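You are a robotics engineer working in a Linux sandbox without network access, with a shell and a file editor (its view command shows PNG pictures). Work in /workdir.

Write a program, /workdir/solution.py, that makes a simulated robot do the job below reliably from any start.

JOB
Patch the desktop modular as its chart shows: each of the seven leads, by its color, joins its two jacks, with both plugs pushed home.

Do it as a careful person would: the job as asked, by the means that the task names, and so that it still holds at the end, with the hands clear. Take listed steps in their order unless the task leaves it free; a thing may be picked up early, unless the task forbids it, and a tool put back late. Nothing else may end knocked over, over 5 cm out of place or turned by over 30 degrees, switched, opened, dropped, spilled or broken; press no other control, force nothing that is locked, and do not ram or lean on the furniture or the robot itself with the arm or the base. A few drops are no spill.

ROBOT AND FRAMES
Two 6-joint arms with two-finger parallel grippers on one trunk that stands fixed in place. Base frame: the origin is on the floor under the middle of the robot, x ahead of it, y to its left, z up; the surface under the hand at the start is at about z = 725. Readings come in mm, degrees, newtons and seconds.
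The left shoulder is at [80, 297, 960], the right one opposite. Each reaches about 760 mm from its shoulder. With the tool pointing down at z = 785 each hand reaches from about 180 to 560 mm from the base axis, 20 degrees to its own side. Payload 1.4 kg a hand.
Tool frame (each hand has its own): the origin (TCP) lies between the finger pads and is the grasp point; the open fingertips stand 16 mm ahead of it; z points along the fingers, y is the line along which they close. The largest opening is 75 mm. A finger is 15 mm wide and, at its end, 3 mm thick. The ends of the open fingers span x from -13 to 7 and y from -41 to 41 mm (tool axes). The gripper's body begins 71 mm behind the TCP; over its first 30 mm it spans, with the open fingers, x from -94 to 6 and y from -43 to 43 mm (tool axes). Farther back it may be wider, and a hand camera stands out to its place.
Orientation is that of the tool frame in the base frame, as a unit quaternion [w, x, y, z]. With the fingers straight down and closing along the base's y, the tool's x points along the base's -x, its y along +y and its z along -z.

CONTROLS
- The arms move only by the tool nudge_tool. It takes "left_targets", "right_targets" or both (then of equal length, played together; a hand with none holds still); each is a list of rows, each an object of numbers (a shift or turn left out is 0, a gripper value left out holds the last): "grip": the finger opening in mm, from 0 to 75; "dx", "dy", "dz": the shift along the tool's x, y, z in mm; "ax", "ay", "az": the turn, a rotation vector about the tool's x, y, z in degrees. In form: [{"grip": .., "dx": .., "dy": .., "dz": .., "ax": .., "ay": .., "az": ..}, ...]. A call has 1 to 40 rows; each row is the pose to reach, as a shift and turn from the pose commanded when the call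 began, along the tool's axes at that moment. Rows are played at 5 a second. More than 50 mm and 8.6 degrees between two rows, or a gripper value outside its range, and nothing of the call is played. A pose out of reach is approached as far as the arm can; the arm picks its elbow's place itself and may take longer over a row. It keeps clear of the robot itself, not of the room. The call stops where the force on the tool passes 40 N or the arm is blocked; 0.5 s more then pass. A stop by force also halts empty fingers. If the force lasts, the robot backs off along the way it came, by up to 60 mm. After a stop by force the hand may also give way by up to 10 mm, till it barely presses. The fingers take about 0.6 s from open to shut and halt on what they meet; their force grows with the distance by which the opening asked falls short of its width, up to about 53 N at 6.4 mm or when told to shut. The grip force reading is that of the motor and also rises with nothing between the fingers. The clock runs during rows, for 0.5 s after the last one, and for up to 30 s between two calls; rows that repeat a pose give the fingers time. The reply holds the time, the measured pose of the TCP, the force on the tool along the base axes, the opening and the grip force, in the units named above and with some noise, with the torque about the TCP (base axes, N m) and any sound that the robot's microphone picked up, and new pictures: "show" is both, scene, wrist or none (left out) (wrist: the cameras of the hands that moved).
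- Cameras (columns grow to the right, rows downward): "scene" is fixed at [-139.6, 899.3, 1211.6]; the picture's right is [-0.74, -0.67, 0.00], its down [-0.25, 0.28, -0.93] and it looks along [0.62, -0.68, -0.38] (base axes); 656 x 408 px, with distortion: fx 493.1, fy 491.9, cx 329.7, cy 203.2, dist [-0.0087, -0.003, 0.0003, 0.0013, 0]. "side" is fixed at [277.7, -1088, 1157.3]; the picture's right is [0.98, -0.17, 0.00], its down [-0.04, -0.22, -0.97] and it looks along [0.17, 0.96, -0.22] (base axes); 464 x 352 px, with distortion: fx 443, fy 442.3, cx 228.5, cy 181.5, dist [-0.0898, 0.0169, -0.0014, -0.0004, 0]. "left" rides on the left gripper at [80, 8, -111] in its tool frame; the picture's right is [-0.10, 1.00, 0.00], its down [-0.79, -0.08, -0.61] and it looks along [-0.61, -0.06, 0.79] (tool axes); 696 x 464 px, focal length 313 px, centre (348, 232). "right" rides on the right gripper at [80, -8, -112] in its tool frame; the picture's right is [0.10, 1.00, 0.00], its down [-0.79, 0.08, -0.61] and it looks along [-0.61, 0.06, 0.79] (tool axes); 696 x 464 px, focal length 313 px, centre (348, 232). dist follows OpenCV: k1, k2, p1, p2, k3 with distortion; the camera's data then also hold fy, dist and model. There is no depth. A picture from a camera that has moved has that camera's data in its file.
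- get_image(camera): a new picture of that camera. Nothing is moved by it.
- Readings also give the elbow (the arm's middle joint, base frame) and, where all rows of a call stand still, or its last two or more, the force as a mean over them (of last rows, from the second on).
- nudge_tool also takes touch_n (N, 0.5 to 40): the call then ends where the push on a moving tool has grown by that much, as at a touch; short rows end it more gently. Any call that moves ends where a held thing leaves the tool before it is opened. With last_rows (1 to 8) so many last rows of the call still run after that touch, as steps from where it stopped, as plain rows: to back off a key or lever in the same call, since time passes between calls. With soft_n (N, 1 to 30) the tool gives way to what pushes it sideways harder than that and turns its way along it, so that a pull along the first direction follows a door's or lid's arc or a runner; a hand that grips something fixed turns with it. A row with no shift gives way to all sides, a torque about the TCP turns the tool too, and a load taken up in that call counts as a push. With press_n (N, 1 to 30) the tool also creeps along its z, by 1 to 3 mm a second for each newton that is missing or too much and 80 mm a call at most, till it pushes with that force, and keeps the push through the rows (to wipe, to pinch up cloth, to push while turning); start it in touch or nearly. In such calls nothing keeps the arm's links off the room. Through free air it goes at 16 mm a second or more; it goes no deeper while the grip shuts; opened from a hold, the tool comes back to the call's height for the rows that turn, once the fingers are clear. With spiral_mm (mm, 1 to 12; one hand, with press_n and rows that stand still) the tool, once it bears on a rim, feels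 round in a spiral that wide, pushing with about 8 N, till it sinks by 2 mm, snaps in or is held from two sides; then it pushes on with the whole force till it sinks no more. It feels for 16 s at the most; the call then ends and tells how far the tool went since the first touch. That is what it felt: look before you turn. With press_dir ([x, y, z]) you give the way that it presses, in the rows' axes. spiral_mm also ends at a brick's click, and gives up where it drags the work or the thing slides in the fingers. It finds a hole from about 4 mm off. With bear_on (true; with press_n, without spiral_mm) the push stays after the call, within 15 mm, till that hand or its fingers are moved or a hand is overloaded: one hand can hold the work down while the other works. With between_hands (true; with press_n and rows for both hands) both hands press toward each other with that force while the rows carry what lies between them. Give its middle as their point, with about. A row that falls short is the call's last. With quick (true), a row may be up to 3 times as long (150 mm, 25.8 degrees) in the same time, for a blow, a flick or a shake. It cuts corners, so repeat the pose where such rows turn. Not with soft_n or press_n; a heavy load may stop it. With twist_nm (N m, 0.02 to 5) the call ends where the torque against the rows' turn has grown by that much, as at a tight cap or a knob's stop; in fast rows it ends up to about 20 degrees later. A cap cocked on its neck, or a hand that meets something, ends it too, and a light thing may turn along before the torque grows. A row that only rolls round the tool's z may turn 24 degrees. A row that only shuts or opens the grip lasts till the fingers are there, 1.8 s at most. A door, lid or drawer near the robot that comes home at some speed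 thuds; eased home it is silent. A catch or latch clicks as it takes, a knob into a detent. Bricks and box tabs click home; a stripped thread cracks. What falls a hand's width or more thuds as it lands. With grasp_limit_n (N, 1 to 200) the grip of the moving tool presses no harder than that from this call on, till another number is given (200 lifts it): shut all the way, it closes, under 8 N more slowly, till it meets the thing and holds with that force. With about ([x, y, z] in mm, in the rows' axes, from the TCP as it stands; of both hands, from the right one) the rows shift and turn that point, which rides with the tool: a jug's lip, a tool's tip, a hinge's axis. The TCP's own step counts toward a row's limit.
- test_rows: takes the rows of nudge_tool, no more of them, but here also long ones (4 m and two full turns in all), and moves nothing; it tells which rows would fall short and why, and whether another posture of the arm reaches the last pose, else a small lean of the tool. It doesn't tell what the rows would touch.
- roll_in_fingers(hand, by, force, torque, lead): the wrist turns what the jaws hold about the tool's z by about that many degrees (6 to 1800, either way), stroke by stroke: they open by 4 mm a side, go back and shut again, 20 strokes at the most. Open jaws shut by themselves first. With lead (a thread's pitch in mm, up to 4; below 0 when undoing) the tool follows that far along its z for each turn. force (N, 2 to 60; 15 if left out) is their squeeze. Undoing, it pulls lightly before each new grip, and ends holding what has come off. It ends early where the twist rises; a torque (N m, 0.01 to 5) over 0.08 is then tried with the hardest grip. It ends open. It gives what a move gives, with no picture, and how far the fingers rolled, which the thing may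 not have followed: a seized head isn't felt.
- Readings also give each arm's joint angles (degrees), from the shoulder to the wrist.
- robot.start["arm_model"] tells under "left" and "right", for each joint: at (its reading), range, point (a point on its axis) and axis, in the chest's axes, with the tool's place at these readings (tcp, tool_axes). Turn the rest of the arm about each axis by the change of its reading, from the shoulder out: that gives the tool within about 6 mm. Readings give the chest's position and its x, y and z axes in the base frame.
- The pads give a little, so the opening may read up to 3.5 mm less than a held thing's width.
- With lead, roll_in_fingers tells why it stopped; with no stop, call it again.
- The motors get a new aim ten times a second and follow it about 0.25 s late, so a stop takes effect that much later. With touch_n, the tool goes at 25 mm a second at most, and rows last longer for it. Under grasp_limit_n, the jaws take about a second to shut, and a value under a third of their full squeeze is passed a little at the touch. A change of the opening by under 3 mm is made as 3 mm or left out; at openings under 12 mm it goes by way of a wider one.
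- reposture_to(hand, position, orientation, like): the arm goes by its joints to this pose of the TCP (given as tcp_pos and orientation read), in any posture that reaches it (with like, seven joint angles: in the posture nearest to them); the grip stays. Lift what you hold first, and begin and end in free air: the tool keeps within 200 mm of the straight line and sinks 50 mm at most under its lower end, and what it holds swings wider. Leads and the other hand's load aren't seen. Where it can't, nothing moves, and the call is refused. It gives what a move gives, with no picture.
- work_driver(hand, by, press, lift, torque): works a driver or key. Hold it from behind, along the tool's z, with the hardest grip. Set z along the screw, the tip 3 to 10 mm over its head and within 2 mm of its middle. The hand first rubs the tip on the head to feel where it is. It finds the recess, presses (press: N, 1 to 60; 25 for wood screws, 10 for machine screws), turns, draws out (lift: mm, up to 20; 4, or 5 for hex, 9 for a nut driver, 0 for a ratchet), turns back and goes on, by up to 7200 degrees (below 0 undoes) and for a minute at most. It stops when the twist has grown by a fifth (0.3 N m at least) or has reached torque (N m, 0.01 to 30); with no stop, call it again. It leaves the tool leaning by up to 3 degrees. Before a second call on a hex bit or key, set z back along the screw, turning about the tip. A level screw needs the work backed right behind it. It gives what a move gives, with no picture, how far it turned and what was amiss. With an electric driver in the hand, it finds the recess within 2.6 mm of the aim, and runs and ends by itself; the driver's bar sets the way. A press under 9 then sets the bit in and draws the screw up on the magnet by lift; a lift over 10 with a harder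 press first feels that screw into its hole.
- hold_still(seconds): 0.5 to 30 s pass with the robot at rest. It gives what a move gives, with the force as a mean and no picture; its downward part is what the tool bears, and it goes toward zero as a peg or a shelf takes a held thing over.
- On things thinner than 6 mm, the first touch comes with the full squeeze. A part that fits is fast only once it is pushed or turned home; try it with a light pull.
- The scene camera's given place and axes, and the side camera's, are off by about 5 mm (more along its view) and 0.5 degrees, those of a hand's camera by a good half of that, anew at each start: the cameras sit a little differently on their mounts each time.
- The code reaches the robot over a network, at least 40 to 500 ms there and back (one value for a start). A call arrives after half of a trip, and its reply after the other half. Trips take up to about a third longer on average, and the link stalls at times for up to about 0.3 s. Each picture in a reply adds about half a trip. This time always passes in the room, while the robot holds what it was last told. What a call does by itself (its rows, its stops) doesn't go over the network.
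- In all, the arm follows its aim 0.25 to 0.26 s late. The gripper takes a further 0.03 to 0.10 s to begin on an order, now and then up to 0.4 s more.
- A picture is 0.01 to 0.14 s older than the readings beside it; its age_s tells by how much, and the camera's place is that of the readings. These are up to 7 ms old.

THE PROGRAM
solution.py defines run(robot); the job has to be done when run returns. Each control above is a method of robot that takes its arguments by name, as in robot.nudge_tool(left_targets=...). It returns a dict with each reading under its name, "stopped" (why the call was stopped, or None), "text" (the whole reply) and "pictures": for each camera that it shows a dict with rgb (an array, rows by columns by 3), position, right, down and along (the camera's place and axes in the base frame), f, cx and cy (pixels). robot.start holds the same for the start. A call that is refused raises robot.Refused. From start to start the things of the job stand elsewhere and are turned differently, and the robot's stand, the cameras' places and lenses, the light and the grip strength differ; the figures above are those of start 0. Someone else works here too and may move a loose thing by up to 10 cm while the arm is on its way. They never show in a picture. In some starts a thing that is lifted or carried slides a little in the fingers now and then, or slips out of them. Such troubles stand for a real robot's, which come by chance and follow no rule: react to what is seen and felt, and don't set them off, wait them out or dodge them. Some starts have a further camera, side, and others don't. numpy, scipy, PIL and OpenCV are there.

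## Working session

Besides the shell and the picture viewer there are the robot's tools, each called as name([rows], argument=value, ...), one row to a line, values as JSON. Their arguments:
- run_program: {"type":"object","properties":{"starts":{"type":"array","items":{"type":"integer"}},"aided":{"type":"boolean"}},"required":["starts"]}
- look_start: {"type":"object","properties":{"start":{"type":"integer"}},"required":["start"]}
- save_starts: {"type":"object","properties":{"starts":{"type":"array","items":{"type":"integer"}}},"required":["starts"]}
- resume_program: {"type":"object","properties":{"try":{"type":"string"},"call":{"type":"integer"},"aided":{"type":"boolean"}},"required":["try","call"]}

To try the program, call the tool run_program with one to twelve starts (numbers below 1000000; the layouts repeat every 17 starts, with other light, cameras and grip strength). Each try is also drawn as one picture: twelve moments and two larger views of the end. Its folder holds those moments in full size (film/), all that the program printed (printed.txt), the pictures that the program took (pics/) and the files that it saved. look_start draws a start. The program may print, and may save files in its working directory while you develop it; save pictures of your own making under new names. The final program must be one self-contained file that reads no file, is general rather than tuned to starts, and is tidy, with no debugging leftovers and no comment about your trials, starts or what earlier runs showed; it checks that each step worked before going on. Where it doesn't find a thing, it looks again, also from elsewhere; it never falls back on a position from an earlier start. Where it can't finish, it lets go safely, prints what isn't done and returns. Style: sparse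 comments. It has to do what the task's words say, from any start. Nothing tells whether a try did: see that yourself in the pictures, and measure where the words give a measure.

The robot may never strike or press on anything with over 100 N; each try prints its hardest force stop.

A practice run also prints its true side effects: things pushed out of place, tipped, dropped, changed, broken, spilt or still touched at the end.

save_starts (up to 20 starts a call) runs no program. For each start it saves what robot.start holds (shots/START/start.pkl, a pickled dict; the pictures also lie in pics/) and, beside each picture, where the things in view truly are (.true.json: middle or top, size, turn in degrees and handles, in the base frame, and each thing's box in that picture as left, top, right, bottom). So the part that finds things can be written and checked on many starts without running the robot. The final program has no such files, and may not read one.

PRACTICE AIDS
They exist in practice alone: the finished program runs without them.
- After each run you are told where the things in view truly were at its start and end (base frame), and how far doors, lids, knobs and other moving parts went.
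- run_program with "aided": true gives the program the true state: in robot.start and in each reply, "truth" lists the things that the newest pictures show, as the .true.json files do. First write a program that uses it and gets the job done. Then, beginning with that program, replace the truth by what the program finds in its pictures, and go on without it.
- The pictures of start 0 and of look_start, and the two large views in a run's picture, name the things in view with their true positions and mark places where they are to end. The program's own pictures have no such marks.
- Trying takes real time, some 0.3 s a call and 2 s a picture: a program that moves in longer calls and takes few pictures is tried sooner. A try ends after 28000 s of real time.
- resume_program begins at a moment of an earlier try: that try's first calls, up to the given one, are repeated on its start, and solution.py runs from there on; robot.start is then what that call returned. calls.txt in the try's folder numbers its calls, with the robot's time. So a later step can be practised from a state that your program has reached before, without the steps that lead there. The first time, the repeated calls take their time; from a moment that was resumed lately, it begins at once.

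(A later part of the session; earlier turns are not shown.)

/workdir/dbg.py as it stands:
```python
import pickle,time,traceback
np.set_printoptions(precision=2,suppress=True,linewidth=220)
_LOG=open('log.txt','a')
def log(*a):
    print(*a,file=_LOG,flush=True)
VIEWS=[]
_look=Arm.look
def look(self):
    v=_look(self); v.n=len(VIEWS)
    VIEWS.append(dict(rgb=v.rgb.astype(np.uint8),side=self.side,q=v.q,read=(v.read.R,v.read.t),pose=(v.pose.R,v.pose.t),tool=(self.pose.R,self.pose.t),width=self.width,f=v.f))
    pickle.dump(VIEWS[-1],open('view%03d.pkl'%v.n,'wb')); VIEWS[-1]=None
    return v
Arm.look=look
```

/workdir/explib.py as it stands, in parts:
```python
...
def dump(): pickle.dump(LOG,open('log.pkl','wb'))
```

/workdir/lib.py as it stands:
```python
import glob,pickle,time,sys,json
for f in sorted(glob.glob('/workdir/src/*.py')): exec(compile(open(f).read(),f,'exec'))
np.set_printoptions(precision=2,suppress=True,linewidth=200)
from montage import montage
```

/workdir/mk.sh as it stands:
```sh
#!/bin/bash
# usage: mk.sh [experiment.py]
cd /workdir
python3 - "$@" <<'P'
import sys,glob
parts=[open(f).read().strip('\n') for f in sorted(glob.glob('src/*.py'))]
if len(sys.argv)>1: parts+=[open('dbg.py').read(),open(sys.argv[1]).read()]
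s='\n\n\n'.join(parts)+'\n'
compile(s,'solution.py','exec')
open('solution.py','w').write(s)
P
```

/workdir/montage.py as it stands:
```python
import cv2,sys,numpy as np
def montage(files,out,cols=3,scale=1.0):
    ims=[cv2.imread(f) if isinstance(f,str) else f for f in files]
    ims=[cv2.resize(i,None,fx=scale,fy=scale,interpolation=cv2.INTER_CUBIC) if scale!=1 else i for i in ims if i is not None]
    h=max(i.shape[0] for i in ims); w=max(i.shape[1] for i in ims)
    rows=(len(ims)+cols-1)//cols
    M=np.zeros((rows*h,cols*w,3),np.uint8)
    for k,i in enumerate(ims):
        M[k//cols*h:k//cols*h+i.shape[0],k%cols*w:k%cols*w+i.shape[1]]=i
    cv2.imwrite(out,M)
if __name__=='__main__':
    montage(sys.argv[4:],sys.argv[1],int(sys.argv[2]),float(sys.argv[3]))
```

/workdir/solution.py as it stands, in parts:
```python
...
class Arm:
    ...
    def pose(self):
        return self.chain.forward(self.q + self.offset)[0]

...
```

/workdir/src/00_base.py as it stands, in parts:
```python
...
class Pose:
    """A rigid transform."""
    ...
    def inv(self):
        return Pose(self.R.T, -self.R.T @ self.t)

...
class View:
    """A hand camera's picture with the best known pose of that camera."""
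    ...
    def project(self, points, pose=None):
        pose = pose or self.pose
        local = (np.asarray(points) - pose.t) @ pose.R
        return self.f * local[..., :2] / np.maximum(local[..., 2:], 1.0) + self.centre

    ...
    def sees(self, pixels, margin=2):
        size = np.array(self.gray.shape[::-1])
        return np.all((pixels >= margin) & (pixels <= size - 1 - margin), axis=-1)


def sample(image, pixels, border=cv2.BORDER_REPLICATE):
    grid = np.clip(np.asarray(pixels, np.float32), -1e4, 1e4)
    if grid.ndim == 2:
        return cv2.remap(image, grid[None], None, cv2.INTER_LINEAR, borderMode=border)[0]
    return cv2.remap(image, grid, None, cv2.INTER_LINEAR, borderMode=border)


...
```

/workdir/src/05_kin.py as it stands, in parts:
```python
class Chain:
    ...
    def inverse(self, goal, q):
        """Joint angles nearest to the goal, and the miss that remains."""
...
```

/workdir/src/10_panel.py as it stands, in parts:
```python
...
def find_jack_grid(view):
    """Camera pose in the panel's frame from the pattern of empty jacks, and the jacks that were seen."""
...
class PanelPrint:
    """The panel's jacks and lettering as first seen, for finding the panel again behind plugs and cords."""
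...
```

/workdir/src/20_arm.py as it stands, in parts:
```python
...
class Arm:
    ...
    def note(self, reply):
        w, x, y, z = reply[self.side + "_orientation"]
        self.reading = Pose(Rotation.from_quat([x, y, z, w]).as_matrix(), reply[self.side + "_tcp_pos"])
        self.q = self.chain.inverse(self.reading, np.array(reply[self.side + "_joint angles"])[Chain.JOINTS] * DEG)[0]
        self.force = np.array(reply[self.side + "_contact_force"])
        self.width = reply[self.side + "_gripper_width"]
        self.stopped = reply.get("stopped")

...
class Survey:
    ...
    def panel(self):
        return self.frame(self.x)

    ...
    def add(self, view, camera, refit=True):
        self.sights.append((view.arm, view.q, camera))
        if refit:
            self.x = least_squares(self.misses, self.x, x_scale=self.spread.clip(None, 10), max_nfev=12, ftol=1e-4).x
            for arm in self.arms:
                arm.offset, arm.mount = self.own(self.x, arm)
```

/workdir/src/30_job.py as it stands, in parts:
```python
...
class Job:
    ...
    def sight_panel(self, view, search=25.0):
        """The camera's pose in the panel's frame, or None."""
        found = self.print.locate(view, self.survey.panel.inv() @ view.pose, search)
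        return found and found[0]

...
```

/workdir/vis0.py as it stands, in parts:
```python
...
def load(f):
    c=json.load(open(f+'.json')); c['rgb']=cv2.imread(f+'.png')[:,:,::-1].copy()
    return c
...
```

```bash
cd /workdir && cat runs/005_start0/log.txt; head -20 runs/005_start3/log.txt; grep push runs/005_start3/log.txt; tail -5 runs/005_start3/log.txt | cut -c1-200; grep -n -i stop runs/005_start3/calls.txt | cut -c1-300
```

```text
x [556.33 199.29 781.86] 6.231830629422536 L [-0.91 -0.08  0.01  2.11  0.32 -2.76] [ 1.77 -1.11 -0.21] R [ 0.68 -0.14  0.39 -1.21 -0.21 -3.03] [ 0.12  0.68 -0.31] cpu 6.290984648
['l', 'l', 'l', 'l', 'l', 'l', 'l', 'r', 'r', 'r', 'r', 'r', 'r']
[[ 0.19 -0.09  0.34 -0.26  0.32 -0.01]
 [ 0.25 -0.08  0.    0.13  0.11 -0.15]
 [-0.09 -0.04 -0.07 -0.17 -0.11  0.11]
 [-0.2  -0.11 -0.19  0.17 -0.42  0.13]
 [-0.16 -0.14  0.02  0.04 -0.29 -0.1 ]
 [-0.16  0.17 -0.14  0.18  0.23 -0.26]
 [ 0.11  0.29  0.05 -0.08  0.18  0.25]
 [-0.06 -0.03 -0.03  0.02 -0.04 -0.23]
 [ 0.05 -0.2  -0.11 -0.07  0.09  0.13]
 [ 0.03 -0.19  0.05  0.07 -0.01  0.01]
 [-0.11  0.07 -0.06  0.05 -0.13 -0.11]
 [ 0.03  0.05  0.04  0.05 -0.02  0.18]
 [ 0.08  0.29  0.14 -0.13  0.09 -0.  ]]
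settle 0 [ 1.33 -0.65  3.4 ] [ 0.29 -0.3   0.13] dq [ 0.2  -0.3  -0.35  0.46  0.47  0.11] lag [-0.15  1.1  -1.45 -0.54 -0.33 -0.59]
settle 1 [-0.94  1.18  0.24] [0.1  0.16 0.21] dq [-0.08 -0.14  0.1   0.24  0.11  0.09] lag [ 0.2  -1.26 -1.35  1.04  0.75 -0.32]
settle 2 [-0.2  0.2  0.7] [ 0.01 -0.1   0.18] dq [ 0.02 -0.17  0.13 -0.03  0.13  0.15] lag [ 0.2  -1.43 -0.64  1.01  0.4  -0.09]
  pnp-kin [ 0.22  0.29 -0.39] [-0.02  0.22 -0.01]
  fwd [ 1.93 -1.45  0.59] [-0.03 -0.11 -0.07]
  fwd [1.68 0.03 0.62] [ 0.07  0.04 -0.05]
  fwd [ 1.69 -0.97  0.71] [-0.18  0.12  0.01]
  fwd [0.36 0.59 0.  ] [-0.06  0.02  0.03]
settle 0 [-0.03 -0.14  2.81] [-0.06 -0.41  0.13] dq [ 0.02 -0.59  0.33 -0.13  0.03  0.15] lag [-0.33  0.81 -0.77 -1.13 -0.77 -0.55]
settle 1 [-0.04  0.25  2.42] [-0.05 -0.3   0.02] dq [-0.05 -0.49  0.23 -0.03 -0.05 -0.01] lag [-0.23 -1.61  1.11 -1.17 -0.46  0.55]
settle 2 [2.86 0.68 3.09] [-0.14 -0.52 -0.01] dq [-0.18 -0.21 -0.34  0.01 -0.2  -0.1 ] lag [-0.24 -1.82  0.77 -0.54 -0.39  0.19]
settle 3 [ 1.36 -0.12 -0.64] [-0.04 -0.04 -0.1 ] dq [-0.02  0.3  -0.28 -0.07 -0.09 -0.08] lag [-0.3  -1.53 -1.16 -0.35 -0.73  0.11]
settle 4 [ 0.14  0.06 -0.4 ] [-0.06  0.21 -0.11] dq [-0.05  0.17 -0.25  0.29 -0.14 -0.1 ] lag [-0.18  1.29 -1.42  0.18 -0.41  0.04]
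  pnp-kin [ 0.7  -0.2   1.06] [-0.09  0.05 -0.16]
  fwd [1.73 0.36 2.34] [-0.05 -0.15  0.01]
  fwd [0.21 0.91 1.14] [-0.05 -0.15  0.01]
  fwd [-0.3   0.59  0.73] [-0.02 -0.15 -0.1 ]
  fwd [-0.11  0.58  0.41] [-0.01 -0.3  -0.09]
settle 0 [0.96 1.19 1.32] [-0.29 -0.46  0.09] dq [-0.2  -0.42  0.64 -0.78 -0.08 -0.08] lag [-0.55  0.98 -0.46 -1.78 -0.88 -0.78]
settle 1 [-3.81 -0.21 -1.11] [ 0.21  0.41 -0.24] dq [ 0.23 -0.22  0.56  0.12 -0.01 -0.01] lag [-0.32 -1.34  1.44 -1.67 -0.37 -0.32]
settle 2 [0.06 0.8  1.83] [ 0.06  0.04 -0.04] dq [-0.08 -0.26 -0.01  0.3  -0.03 -0.13] lag [ 0.2  -1.6   1.42 -0.65 -0.2  -0.29]
settle 3 [ 0.68 -0.09  1.59] [-0.18 -0.09  0.01] dq [-0.07 -0.19 -0.04  0.06 -0.13 -0.01] lag [ 0.11 -1.79  0.68  0.86 -0.21 -0.57]
settle 4 [ 1.18 -0.18  1.47] [-0.17 -0.2   0.01] dq [-0.07 -0.13 -0.07 -0.07 -0.08 -0.03] lag [ 0.06 -1.92  0.31  0.3  -0.72 -0.31]
settle 5 [ 0.38 -0.28 -0.48] [-0.05  0.03 -0.07] dq [-0.02  0.14 -0.13 -0.02 -0.09 -0.06] lag [ 0.08 -1.78  0.1   0.2  -0.37 -0.18]
  pnp-kin [ 0.09  0.9  -1.71] [0.23 0.28 0.04]
  fwd [-1.92  0.41 -4.79] [ 0.45  0.31 -0.18]
  fwd [-0.72  0.51 -0.89] [-0.08 -0.1   0.15]
  fwd [-2.02  0.12 -2.71] [0.15 0.28 0.09]
  fwd [ 1.1  -0.65  0.25] [-0.02  0.11 -0.07]
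push 0 [-25.61  14.28   7.53] F [-0.6 -0.4  0. ] lag [-0.01 -0.23  0.34 -0.38  0.2  -0.05] tau [ 0.25  0.08  0.18  0.11 -0.08  0.01] pnp [ 0.33 -0.06  0.37] [-0.08  0.22 -0.13]
push 4 [-25.58  14.57   7.33] F [-4.9  1.6  0. ] lag [-0.17  0.42 -0.86  0.12  0.12 -0.19] tau [-0.26  0.86  1.91  1.16  0.1  -0.1 ] pnp [ 0.34 -0.15  0.54] [-0.08  0.21 -0.14]
push 8 [-25.36  15.15   9.1 ] F [-7.2  1.8  0.8] lag [-0.23  1.   -1.27 -0.56  0.06 -0.28] tau [-0.13  0.86  2.51  1.6   0.07 -0.12] pnp [-0.12 -0.79  0.61] [-0.08  0.12 -0.19]
push 12 [-25.87  15.51   9.32] F [-8.9  2.   1.8] lag [-0.37  1.39 -1.61 -1.43 -0.02 -0.4 ] tau [-0.06  0.68  2.83  1.91  0.06 -0.13] pnp [-0.18 -0.93  0.85] [-0.09  0.15 -0.23]
push 16 [-26.28  16.06   9.82] F [-10.7   0.4   3.6] lag [-0.5   1.61 -1.57 -2.79 -0.07 -0.34] tau [ 0.88  0.07  2.8   2.1  -0.24 -0.07] pnp [-0.41 -1.12  1.3 ] [-0.07  0.18 -0.21]
push 20 [-26.8   16.31  10.16] F [-12.2   1.5   4.5] lag [-0.63  1.88 -1.68 -3.89 -0.11 -0.38] tau [ 0.5  -0.06  3.16  2.45 -0.1  -0.13] pnp [-0.69 -1.2   1.54] [-0.05  0.2  -0.2 ]
push 24 [-27.51  16.59  10.4 ] F [-13.9   1.1   5.5] lag [-0.78  2.29 -1.99 -4.88 -0.16 -0.44] tau [ 0.86 -0.27  3.43  2.77 -0.21 -0.12] pnp [-0.46 -1.25  1.49] [-0.06  0.23 -0.2 ]
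push 28 [-28.11  17.05  10.46] F [-15.7   0.8   7.2] lag [-0.88  2.49 -2.07 -6.03 -0.17 -0.46] tau [ 1.17 -0.77  3.54  3.08 -0.3  -0.12] pnp [-0.67 -1.5   1.97] [-0.06  0.26 -0.21]
push 32 [-28.64  17.21  10.92] F [-16.8   1.7   7.5] lag [-1.01  2.78 -2.16 -7.22 -0.16 -0.56] tau [ 0.86 -0.71  3.9   3.4  -0.19 -0.16] pnp [-0.74 -1.39  1.81] [-0.06  0.28 -0.24]
push 36 [-29.24  17.66  11.47] F [-18.5   1.8   8.8] lag [-1.09  2.93 -2.05 -8.62  0.02 -0.64] tau [ 0.98 -1.03  4.12  3.77 -0.23 -0.18] pnp [-0.94 -1.47  2.01] [-0.07  0.26 -0.21]
push 40 [-29.86  17.92  12.07] F [-19.8   1.8   9.4] lag [ -1.14   3.06  -1.9  -10.02   0.13  -0.69] tau [ 1.1  -1.1   4.39  4.1  -0.27 -0.19] pnp [-1.27 -1.75  2.04] [-0.08  0.25 -0.24]
push 44 [-30.58  18.08  12.5 ] F [-20.8   2.   10.3] lag [ -1.24   3.34  -2.09 -11.04   0.25  -0.81] tau [ 1.1  -1.35  4.48  4.35 -0.27 -0.2 ] pnp [-1.28 -1.57  2.18] [-0.09  0.36 -0.27]
push 48 [-31.09  18.33  12.87] F [-22.5   1.9  10.6] lag [ -1.3    3.51  -2.11 -12.22   0.37  -0.83] tau [ 1.31 -1.22  4.96  4.78 -0.35 -0.2 ] pnp [-1.42 -1.81  2.45] [-0.12  0.41 -0.25]
push 52 [-31.81  18.49  13.43] F [-23.7   1.1  12.1] lag [ -1.41   3.66  -2.15 -13.37   0.52  -0.95] tau [ 1.81 -1.74  4.88  5.02 -0.52 -0.18] pnp [-1.41 -1.49  2.79] [-0.13  0.44 -0.25]
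push 56 [-32.31  18.73  13.76] F [-24.5   0.4  12. ] lag [ -1.45   3.85  -2.29 -14.33   0.63  -0.97] tau [ 2.21 -1.6   5.1   5.24 -0.66 -0.15] pnp [-1.76 -1.87  2.92] [-0.12  0.45 -0.27]
push 60 [-32.92  18.99  14.34] F [-25.6   1.4  13.8] lag [ -1.52   4.01  -2.33 -15.53   0.82  -1.04] tau [ 1.85 -2.21  5.04  5.55 -0.54 -0.2 ] pnp [-1.67 -1.92  2.96] [-0.12  0.45 -0.24]
push 64 [-33.44  18.93  14.8 ] F [-26.    1.4  14.6] lag [ -1.6    4.06  -2.21 -16.83   0.96  -1.09] tau [ 1.89 -2.51  4.93  5.7  -0.56 -0.2 ] pnp [-1.76 -1.88  3.28] [-0.13  0.48 -0.23]
push 68 [-33.94  19.07  15.24] F [-26.8   1.2  14.9] lag [ -1.61   4.26  -2.39 -17.73   1.15  -1.11] tau [ 2.05 -2.53  5.07  5.94 -0.62 -0.2 ] pnp [-2.06 -2.24  3.31] [-0.14  0.5  -0.24]
push 72 [-34.46  19.11  15.76] F [-26.6   1.   15. ] lag [ -1.68   4.57  -2.83 -18.38   1.28  -1.2 ] tau [ 2.12 -2.62  4.94  5.94 -0.66 -0.19] pnp [-2.17 -2.23  3.29] [-0.15  0.51 -0.26]
push 76 [-34.97  19.16  16.24] F [-28.1   1.3  15.7] lag [ -1.77   4.56  -2.63 -19.76   1.46  -1.24] tau [ 2.13 -2.7   5.23  6.39 -0.67 -0.21] pnp [-2.17 -2.01  3.52] [-0.14  0.53 -0.24]
push 80 [-35.37  19.29  17.14] F [-29.    2.6  16.4] lag [ -1.84   4.53  -2.37 -21.17   1.58  -1.25] tau [ 1.61 -2.84  5.38  6.75 -0.49 -0.27] pnp [-2.29 -1.92  3.64] [-0.14  0.58 -0.25]
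push 84 [-35.75  19.52  17.56] F [-30.1   0.5  17.1] lag [ -1.88   4.73  -2.67 -22.     1.75  -1.26] tau [ 2.69 -3.05  5.38  6.96 -0.88 -0.19] pnp [-2.3  -2.18  3.7 ] [-0.14  0.51 -0.26]
push 88 [-36.64  19.78  18.23] F [-30.2   0.6  16.6] lag [ -1.94   4.96  -3.   -22.78   1.95  -1.3 ] tau [ 2.66 -2.81  5.5   7.07 -0.88 -0.19] pnp [-2.22 -2.14  4.02] [-0.13  0.63 -0.24]
push 92 [-37.01  20.1   19.1 ] F [-31.2   0.6  17.4] lag [ -1.94   4.92  -2.75 -24.13   2.2   -1.28] tau [ 2.75 -3.03  5.54  7.39 -0.92 -0.19] pnp [-2.49 -2.39  3.96] [-0.12  0.67 -0.24]
push 96 [-37.41  20.13  19.62] F [-31.2   1.1  17.5] lag [ -2.     5.18  -3.22 -24.74   2.39  -1.35] tau [ 2.52 -3.06  5.5   7.48 -0.85 -0.21] pnp [-2.51 -2.27  4.12] [-0.11  0.68 -0.24]
x [483.84 267.44 784.3 ] 2.2728493475795375 L [-1.36 -0.28 -0.1   3.55 -2.62  0.9 ] [-0.33 -0.37  4.49] R [ 0.86 -0.35  1.1   0.05  1.79 -0.13] [-1.4  -1.73 -0.3 ] cpu 5.448559171
['l', 'l', 'l', 'l', 'l', 'l', 'l', 'r', 'r', 'r', 'r', 'r']
[[ 0.19 -0.2   0.12 -0.    0.26  0.  ]
 [ 0.23 -0.04 -0.02 -0.01  0.07  0.08]
 [-0.12  0.08  0.21 -0.23 -0.27 -0.11]
 [-0.09  0.14 -0.07  0.13 -0.31  0.3 ]
 [-0.2   0.2  -0.16  0.12 -0.3   0.12]
 [-0.11 -0.12 -0.19  0.28  0.31 -0.24]
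 [ 0.04 -0.08  0.11 -0.25  0.21 -0.14]
 [ 0.07  0.04  0.29 -0.33  0.21 -0.08]
 [ 0.34 -0.19 -0.28  0.2   0.13  0.28]
 [-0.24 -0.18 -0.09  0.17 -0.12 -0.08]
 [-0.27  0.03 -0.06  0.   -0.23 -0.21]
 [ 0.13  0.28  0.19 -0.04  0.03  0.08]]
settle 0 [ 2.28 -0.15  3.25] [ 0.28 -0.62  1.01] dq [ 0.32 -0.42 -0.17  0.07  0.99  0.96] lag [-0.03  0.98 -1.27 -0.93  0.19  0.26]
settle 1 [0.92 0.05 1.58] [-0.02 -0.28  0.24] dq [ 0.01 -0.24 -0.03  0.    0.14  0.21] lag [ 0.29 -1.36 -1.3  -0.53  0.78  0.77]
settle 2 [ 0.1  -0.48 -0.14] [-0.17 -0.03 -0.14] dq [-0.03  0.02  0.03 -0.12 -0.23 -0.06] lag [ 0.11 -1.34 -0.59 -0.39  0.55  0.72]
  pnp-kin [ 0.26 -0.05 -0.22] [-0.08  0.15  0.03]
  fwd [-1.4   0.23 -0.33] [ 0.37 -0.01  0.11]
  fwd [1.   1.11 1.61] [ 0.23 -0.27  0.19]
push 0 [-25.86  12.76   4.15] F [-2.4 -0.2  0.2] lag [-0.26 -0.34  0.03  0.2   0.07  0.05] tau [ 0.14  0.32  0.91  0.51 -0.05  0.01] pnp [ 0.32 -1.55  0.47] [-0.03  0.04 -0.21]
push 4 [-25.87  12.95   4.08] F [-3.7 -0.6  0.2] lag [-0.3   0.3  -1.01  0.48  0.06  0.03] tau [ 0.33  0.53  1.42  0.79 -0.12  0.02] pnp [ 0.66 -1.68  0.79] [-0.05  0.04 -0.2 ]
push 8 [-26.15  13.06   5.25] F [-6.3 -0.4  1.7] lag [-0.32  0.86 -1.22 -0.63  0.05 -0.03] tau [ 0.31  0.38  2.05  1.23 -0.09  0.01] pnp [ 0.48 -1.8   0.74] [-0.03  0.02 -0.21]
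push 12 [-26.83  13.36   5.05] F [-8.8 -1.   2.9] lag [-0.37  1.23 -1.46 -1.57  0.03 -0.05] tau [ 0.61  0.32  2.71  1.67 -0.2   0.03] pnp [ 0.14 -1.92  1.24] [-0.04  0.06 -0.19]
push 16 [-27.33  13.56   5.39] F [-11.5  -0.5   5.4] lag [-0.4   1.63 -1.59 -2.83  0.01 -0.11] tau [ 0.46 -0.2   3.14  2.09 -0.11  0.  ] pnp [ 0.06 -2.03  1.38] [-0.04  0.07 -0.2 ]
push 20 [-27.9   13.68   5.69] F [-11.4  -0.8   6.3] lag [-0.43  2.1  -1.96 -3.74 -0.01 -0.12] tau [ 0.58 -0.56  2.85  2.02 -0.15  0.01] pnp [ 0.18 -2.25  1.48] [-0.06  0.09 -0.19]
push 24 [-28.78  14.     5.81] F [-14.7  -1.1   8.8] lag [-0.48  2.42 -2.02 -5.03 -0.02 -0.18] tau [ 0.77 -0.99  3.49  2.6  -0.19  0.02] pnp [-0.01 -2.26  1.74] [-0.05  0.11 -0.2 ]
push 28 [-29.49  14.12   6.29] F [-15.4  -1.   10. ] lag [-0.54  2.75 -2.08 -6.34 -0.05 -0.24] tau [ 0.74 -1.33  3.46  2.72 -0.17  0.01] pnp [-0.16 -2.23  1.84] [-0.07  0.16 -0.19]
push 32 [-30.05  14.23   6.5 ] F [-17.8  -1.   11.2] lag [-0.59  3.01 -2.17 -7.5  -0.08 -0.37] tau [ 0.79 -1.39  4.11  3.25 -0.18  0.  ] pnp [-0.37 -2.27  2.23] [-0.08  0.16 -0.18]
push 36 [-30.84  14.54   7.06] F [-20.8  -1.3  13.6] lag [-0.59  3.33 -2.33 -8.63 -0.06 -0.42] tau [ 0.97 -1.82  4.68  3.83 -0.23  0.01] pnp [-0.34 -2.57  2.44] [-0.07  0.19 -0.18]
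push 40 [-31.4   14.64   7.47] F [-19.9  -0.9  14.8] lag [-0.63  3.68 -2.57 -9.56 -0.07 -0.46] tau [ 0.79 -2.42  4.03  3.61 -0.15 -0.01] pnp [-0.52 -2.61  2.54] [-0.1   0.22 -0.16]
push 44 [-31.77  14.17   7.55] F [-22.2  -1.2  15.6] lag [ -0.68   4.01  -2.95 -10.27  -0.05  -0.47] tau [ 0.96 -2.35  4.73  4.16 -0.21 -0.  ] pnp [-0.63 -2.58  2.86] [-0.1   0.23 -0.12]
push 48 [-32.32  14.27   7.76] F [-23.8  -1.   17.5] lag [ -0.65   4.37  -3.23 -11.14   0.01  -0.5 ] tau [ 0.91 -2.81  4.89  4.49 -0.17 -0.02] pnp [-0.77 -2.76  2.86] [-0.11  0.26 -0.18]
push 52 [-33.28  14.67   8.44] F [-25.3  -2.1  18.3] lag [ -0.68   4.62  -3.24 -12.5    0.09  -0.54] tau [ 1.38 -2.88  5.25  4.89 -0.37  0.03] pnp [-0.74 -2.7   2.86] [-0.13  0.3  -0.18]
push 56 [-33.85  14.77   8.91] F [-26.3  -0.1  19.8] lag [ -0.69   4.79  -3.32 -13.57   0.15  -0.56] tau [ 0.6  -3.25  5.35  5.18 -0.04 -0.06] pnp [-1.04 -2.83  3.21] [-0.13  0.29 -0.16]
push 60 [-34.4   14.88   9.35] F [-26.3  -0.6  21.2] lag [ -0.71   5.07  -3.51 -14.57   0.19  -0.6 ] tau [ 0.8  -3.79  5.    5.2  -0.11 -0.04] pnp [-1.14 -2.84  3.17] [-0.16  0.3  -0.16]
push 64 [-35.26  14.79  10.02] F [-27.1  -1.5  21.7] lag [ -0.68   5.19  -3.47 -15.83   0.29  -0.59] tau [ 1.17 -3.86  5.18  5.47 -0.27 -0.  ] pnp [-1.38 -3.14  3.48] [-0.15  0.32 -0.15]
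push 68 [-35.91  14.89  10.7 ] F [-28.5  -0.1  22.3] lag [ -0.7    5.38  -3.55 -16.98   0.35  -0.64] tau [ 0.63 -3.83  5.64  5.93 -0.05 -0.06] pnp [-1.41 -3.13  3.61] [-0.17  0.35 -0.16]
push 72 [-36.44  15.29  10.96] F [-29.4  -0.6  23.7] lag [ -0.71   5.55  -3.57 -18.2    0.42  -0.65] tau [ 0.85 -4.22  5.64  6.2  -0.14 -0.04] pnp [-1.42 -3.18  3.65] [-0.18  0.39 -0.14]
push 76 [-36.9   15.2   11.77] F [-29.3  -1.8  24.6] lag [ -0.73   5.63  -3.57 -19.35   0.47  -0.72] tau [ 1.33 -4.59  5.38  6.26 -0.34  0.01] pnp [-1.63 -3.09  4.06] [-0.21  0.43 -0.17]
push 80 [-37.84  15.12  12.54] F [-30.5   0.6  23.4] lag [ -0.72   5.74  -3.53 -20.67   0.54  -0.72] tau [ 0.39 -3.9   6.21  6.76  0.03 -0.09] pnp [-1.47 -3.27  4.19] [-0.23  0.46 -0.16]
push 84 [-38.46  15.31  13.02] F [-30.9   0.1  24.6] lag [ -0.72   5.91  -3.62 -21.69   0.59  -0.73] tau [ 0.59 -4.31  6.07  6.93 -0.05 -0.07] pnp [-1.75 -3.35  4.08] [-0.25  0.51 -0.16]
push 72 [-36.44  15.29  10.96] F [-29.4  -0.6  23.7] lag [ -0.71   5.55  -3.57 -18.2    0.42  -0.65] tau [ 0.85 -4.22  5.64  6.2  -0.14 -0.04] pnp [-1.42 -3.18  3.65] [-0.18  0.39 -0.14]
push 76 [-36.9   15.2   11.77] F [-29.3  -1.8  24.6] lag [ -0.73   5.63  -3.57 -19.35   0.47  -0.72] tau [ 1.33 -4.59  5.38  6.26 -0.34  0.01] pnp [-1.63 -3.09  4.06] [-0.21  0.43 -0.17]
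push 80 [-37.84  15.12  12.54] F [-30.5   0.6  23.4] lag [ -0.72   5.74  -3.53 -20.67   0.54  -0.72] tau [ 0.39 -3.9   6.21  6.76  0.03 -0.09] pnp [-1.47 -3.27  4.19] [-0.23  0.46 -0.16]
push 84 [-38.46  15.31  13.02] F [-30.9   0.1  24.6] lag [ -0.72   5.91  -3.62 -21.69   0.59  -0.73] tau [ 0.59 -4.31  6.07  6.93 -0.05 -0.07] pnp [-1.75 -3.35  4.08] [-0.25  0.51 -0.16]
stopped stopped in row 2 (left hand): the force on the tool passed its limit at 40 N (the readings are from after the stop); the commanded pose is now the measured one
```

```bash
cd /workdir && python3 - <<'E'
from lib import *
def qR(q): return Rotation.from_quat([q[1],q[2],q[3],q[0]]).as_matrix()
ims=[]
for s in (0,1,4,11):
    L=pickle.load(open(f'runs/003_start{s}/log.pkl','rb'))
    o=L[21]['o']; v=View(o['pictures']['right']); T=Pose(qR(o['left_orientation']),o['left_tcp_pos'])
    # ortho view in left tool's x-z plane
    xs=np.arange(-130,130,.4); zs=np.arange(-170,60,.4)
    G=np.stack(np.broadcast_arrays(xs[None],-10.,zs[:,None]),-1)
    im=sample(v.rgb,v.project(T(G)),cv2.BORDER_CONSTANT)
    im=(255*(im/255)**.6).astype(np.uint8)[...,::-1].copy()
    for x in range(-120,130,20): cv2.line(im,(int((x+130)/.4),0),(int((x+130)/.4),8 if x else 30),(0,255,0),1)
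    for z in range(-160,60,20): cv2.line(im,(0,int((z+170)/.4)),(8 if z else 30,int((z+170)/.4)),(0,255,0),1)
    cv2.circle(im,(int(130/.4),int(170/.4)),3,(0,0,255),-1)
    ims.append(im)
montage(ims,'v/a.png',2)
E
```

```text
(no output)
```

View /workdir/v/a.png

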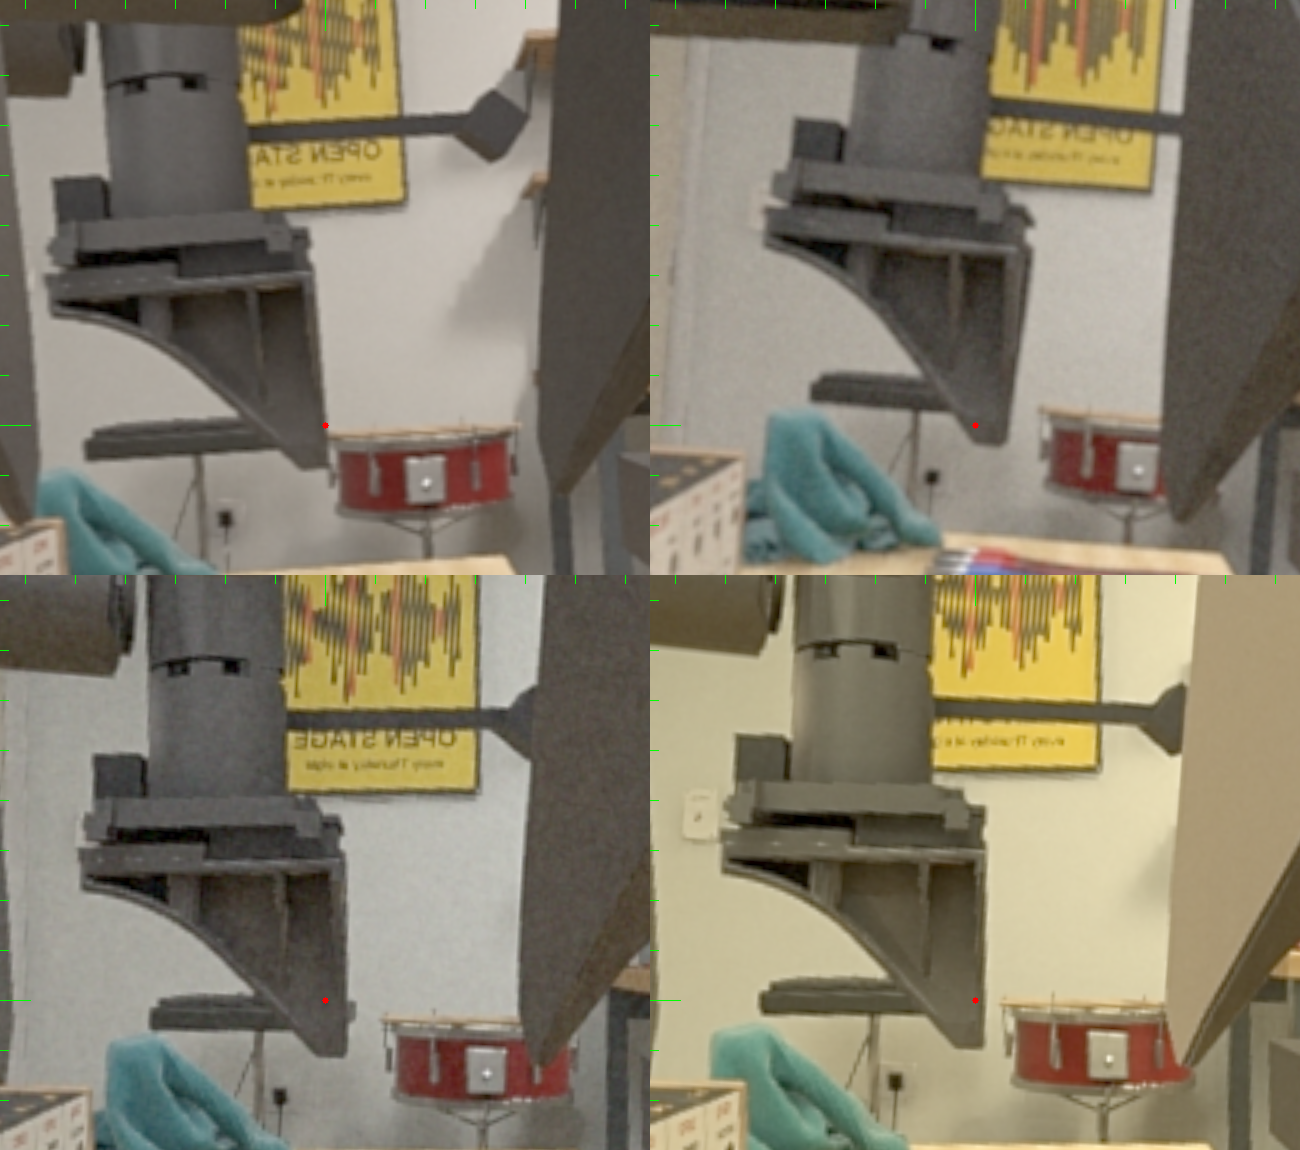

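```bash
cd /workdir
python3 - <<'E'
from lib import *
ims=[]
for s,i in ((0,10),(1,10),(4,17),(3,10),(16,17),(11,17)):
    L=pickle.load(open(f'runs/003_start{s}/log.pkl','rb'))
    im=L[i]['o']['pictures'][L[i]['side']]['rgb'][...,::-1]
    ims.append(im[50:230,270:570].copy())
montage(ims,'v/a.png',2,2.5)
E
```

```text
(no output)
```

View /workdir/v/a.png

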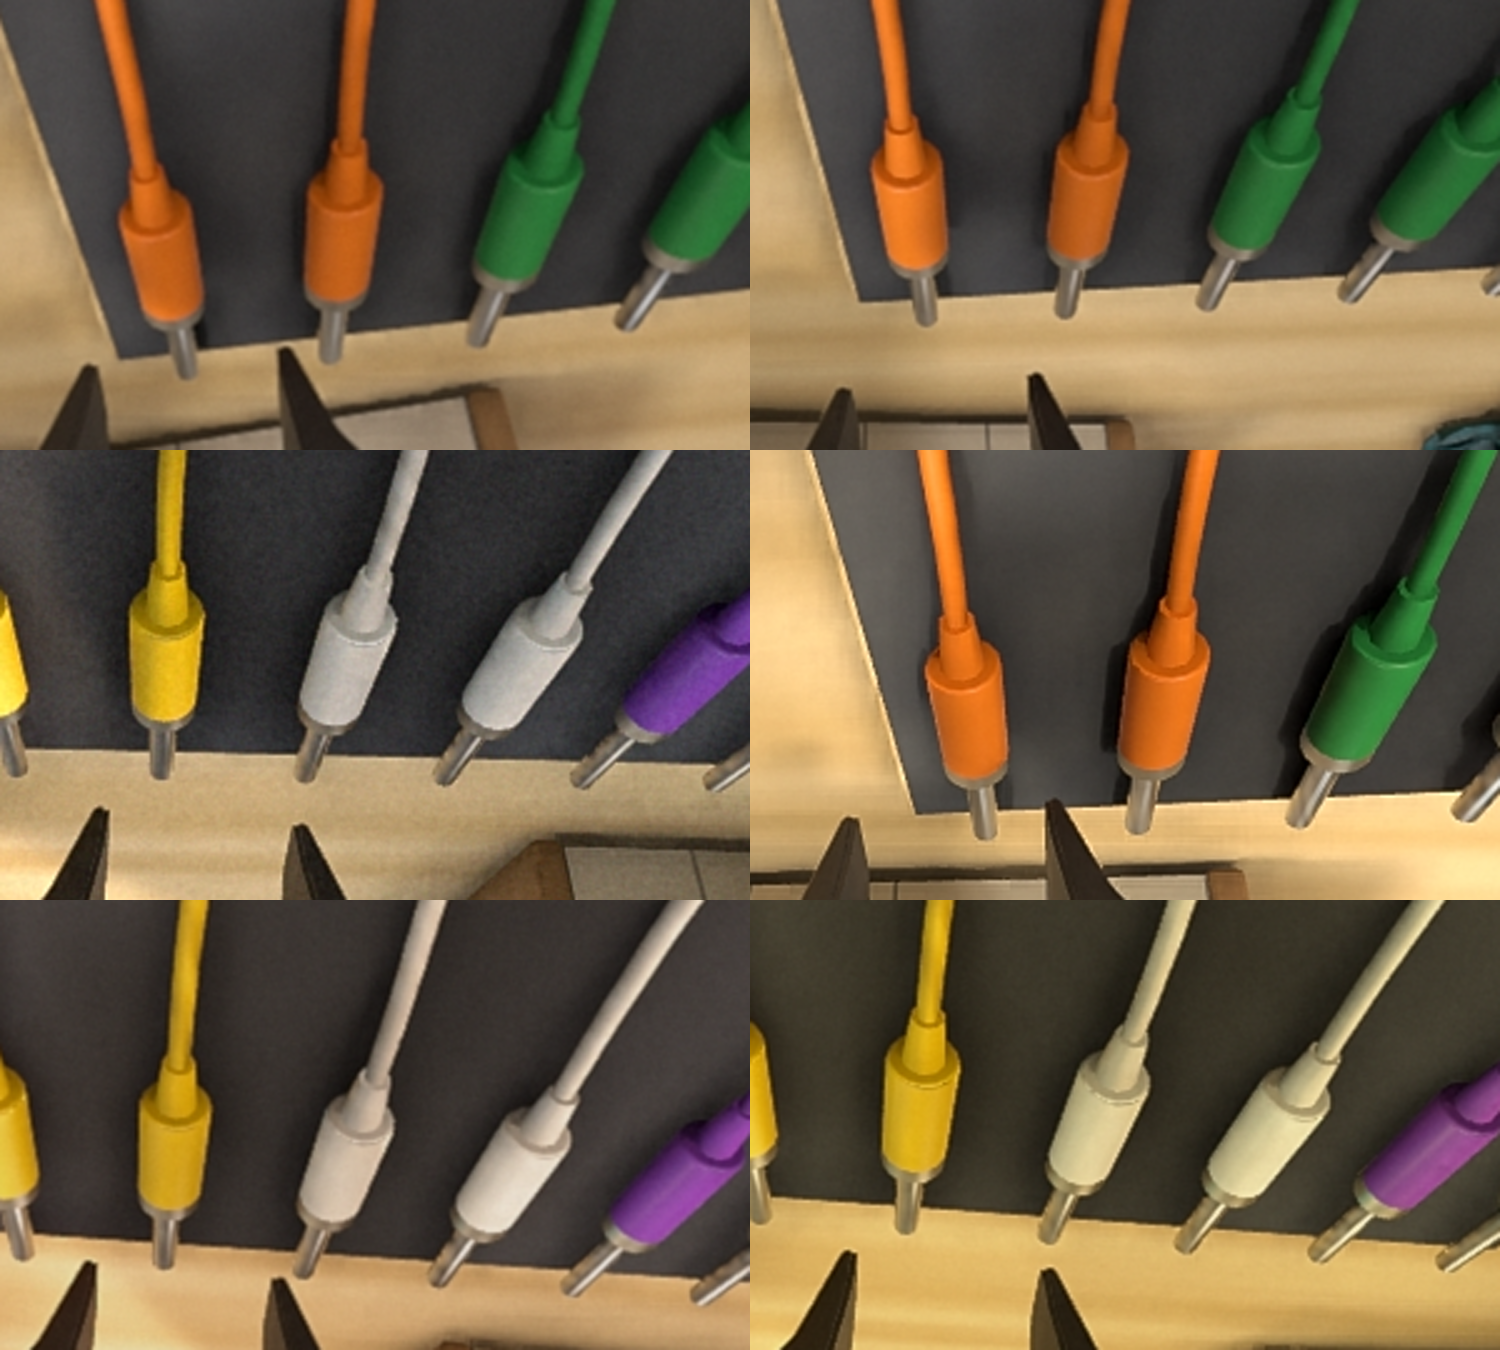

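```bash
cd /workdir && cat > mkset.py <<'E'
from lib import *
class R: pass
out={}
for s in (0,1,2,3,4,5,7,8,11,16):
    r=R(); r.start=pickle.load(open(f'shots/{s}/start.pkl','rb'))
    J=Job(r); L=pickle.load(open(f'runs/003_start{s}/log.pkl','rb'))
    def view(i):
        arm=J.left if L[i]['side']=='left' else J.right
        arm.note(L[i]['o']); v=View(L[i]['o']['pictures'][arm.side]); v.arm=arm
        v.q=arm.q=arm.chain.inverse(v.read@arm.rated_mount.inv(),arm.q)[0]; v.pose=arm.pose@arm.mount
        return v
    v=view(2); c,seen=find_jack_grid(v); J.print=PanelPrint(v,c); J.survey.add(v,c)
    v=view(13); c,seen=find_jack_grid(v)
    if c: J.survey.add(v,c)
    for i in (1,4,5,6,7,8,14,15):
        v=view(i); c=J.sight_panel(v,40)
        if c: J.survey.add(v,c)
    rec=[]
    for i in (1,2,3,4,5,9,10,11,13,14,16,17,18):
        v=view(i); rec.append(dict(i=i,tag=L[i]['tag'],side=v.arm.side,rgb=v.rgb.astype(np.uint8),pose=(v.pose.R,v.pose.t),f=v.f))
    tr={}
    for f in glob.glob(f'shots/{s}/pics/*.true.json'):
        for t in json.load(open(f))['things']:
            if 'plug' in t['name']: tr[tuple(t['centre'])]=(t['name'].split()[0],t['centre'],t['yaw'])
    out[s]=dict(views=rec,panel=(J.survey.panel.R,J.survey.panel.t),truth=list(tr.values()))
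    print(s,J.survey.x[:3],len(J.survey.sights))
pickle.dump(out,open('set3.pkl','wb'))
E
python3 mkset.py
cat >> lib.py <<'E'
def mkview(d):
    v=View(dict(rgb=d['rgb'],f=d['f'],cx=348,cy=232,right=X,down=Y,along=Z,position=[0,0,0])); v.pose=Pose(*d['pose']); v.d=d
    return v
def loadview(run,n): return mkview(pickle.load(open(f'/workdir/runs/{run}/view{n:03d}.pkl','rb')))
def bgr(v): return np.clip(v.rgb[...,::-1],0,255).astype(np.uint8).copy()
E
python3 - <<'E'
from lib import *
D=pickle.load(open('set3.pkl','rb'))
for s,d in D.items():
    P=Pose(*d['panel']); o=[]
    for r in d['views']:
        if r['i'] in (1,2,4,5,13,14):
            v=mkview(r); pts=P(np.array([[0,y,z] for y in np.arange(-200,201,8) for z in (-40,-8,0,8)])); px=v.project(pts); ok=v.sees(px)
            c=sample(v.rgb,px[ok]); g=c.mean(1); c=np.median(c[g>np.percentile(g,50)],0)
            o.append(f"{r['side'][0]} {c[1]:.0f} {c[0]/c[1]:.2f} {c[2]/c[1]:.2f}")
    print(s,' | '.join(o))
E
```

```text
0 [557.89 200.66 783.97] 10
1 [528.47 228.09 777.3 ] 10
2 [538.26 125.69 784.81] 10
3 [484.19 269.06 785.68] 10
4 [520.06 194.81 782.76] 10
5 [489.87  90.07 783.14] 10
7 [489.62  83.72 781.02] 10
8 [541.14 230.21 782.01] 10
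11 [519.94 136.74 781.79] 10
16 [498.56  65.14 781.69] 10
0 l 150 1.13 0.83 | l 154 1.13 0.83 | l 141 1.14 0.83 | l 160 1.11 0.84 | r 109 1.18 0.79 | r 117 1.18 0.80
1 l 146 1.12 0.83 | l 157 1.12 0.83 | l 110 1.18 0.77 | l 150 1.12 0.83 | r 127 1.16 0.80 | r 135 1.18 0.75
2 l 125 1.11 0.87 | l 138 1.11 0.86 | l 120 1.15 0.86 | l 132 1.11 0.87 | r 112 1.18 0.82 | r 117 1.19 0.82
3 l 192 1.14 0.80 | l 181 1.13 0.81 | l 173 1.15 0.76 | l 191 1.13 0.81 | r 166 1.13 0.79 | r 166 1.14 0.78
4 l 130 1.10 0.82 | l 138 1.10 0.83 | l 115 1.14 0.80 | l 149 1.10 0.83 | r 128 1.10 0.83 | r 130 1.10 0.83
5 l 124 1.12 0.79 | l 117 1.11 0.80 | l 117 1.15 0.77 | l 124 1.12 0.80 | r 111 1.11 0.81 | r 106 1.15 0.81
7 l 146 1.23 0.75 | l 142 1.24 0.75 | l 142 1.24 0.77 | l 147 1.24 0.76 | r 132 1.12 0.79 | r 139 1.13 0.76
8 l 175 1.15 0.77 | l 175 1.13 0.78 | l 142 1.17 0.75 | l 156 1.15 0.76 | r 151 1.18 0.74 | r 122 1.17 0.75
11 l 164 1.12 0.81 | l 156 1.13 0.80 | l 144 1.13 0.78 | l 165 1.13 0.79 | r 151 1.16 0.63 | r 149 1.17 0.63
16 l 205 1.22 0.78 | l 188 1.23 0.78 | l 187 1.24 0.77 | l 215 1.18 0.79 | r 152 1.19 0.80 | r 160 1.18 0.79
```

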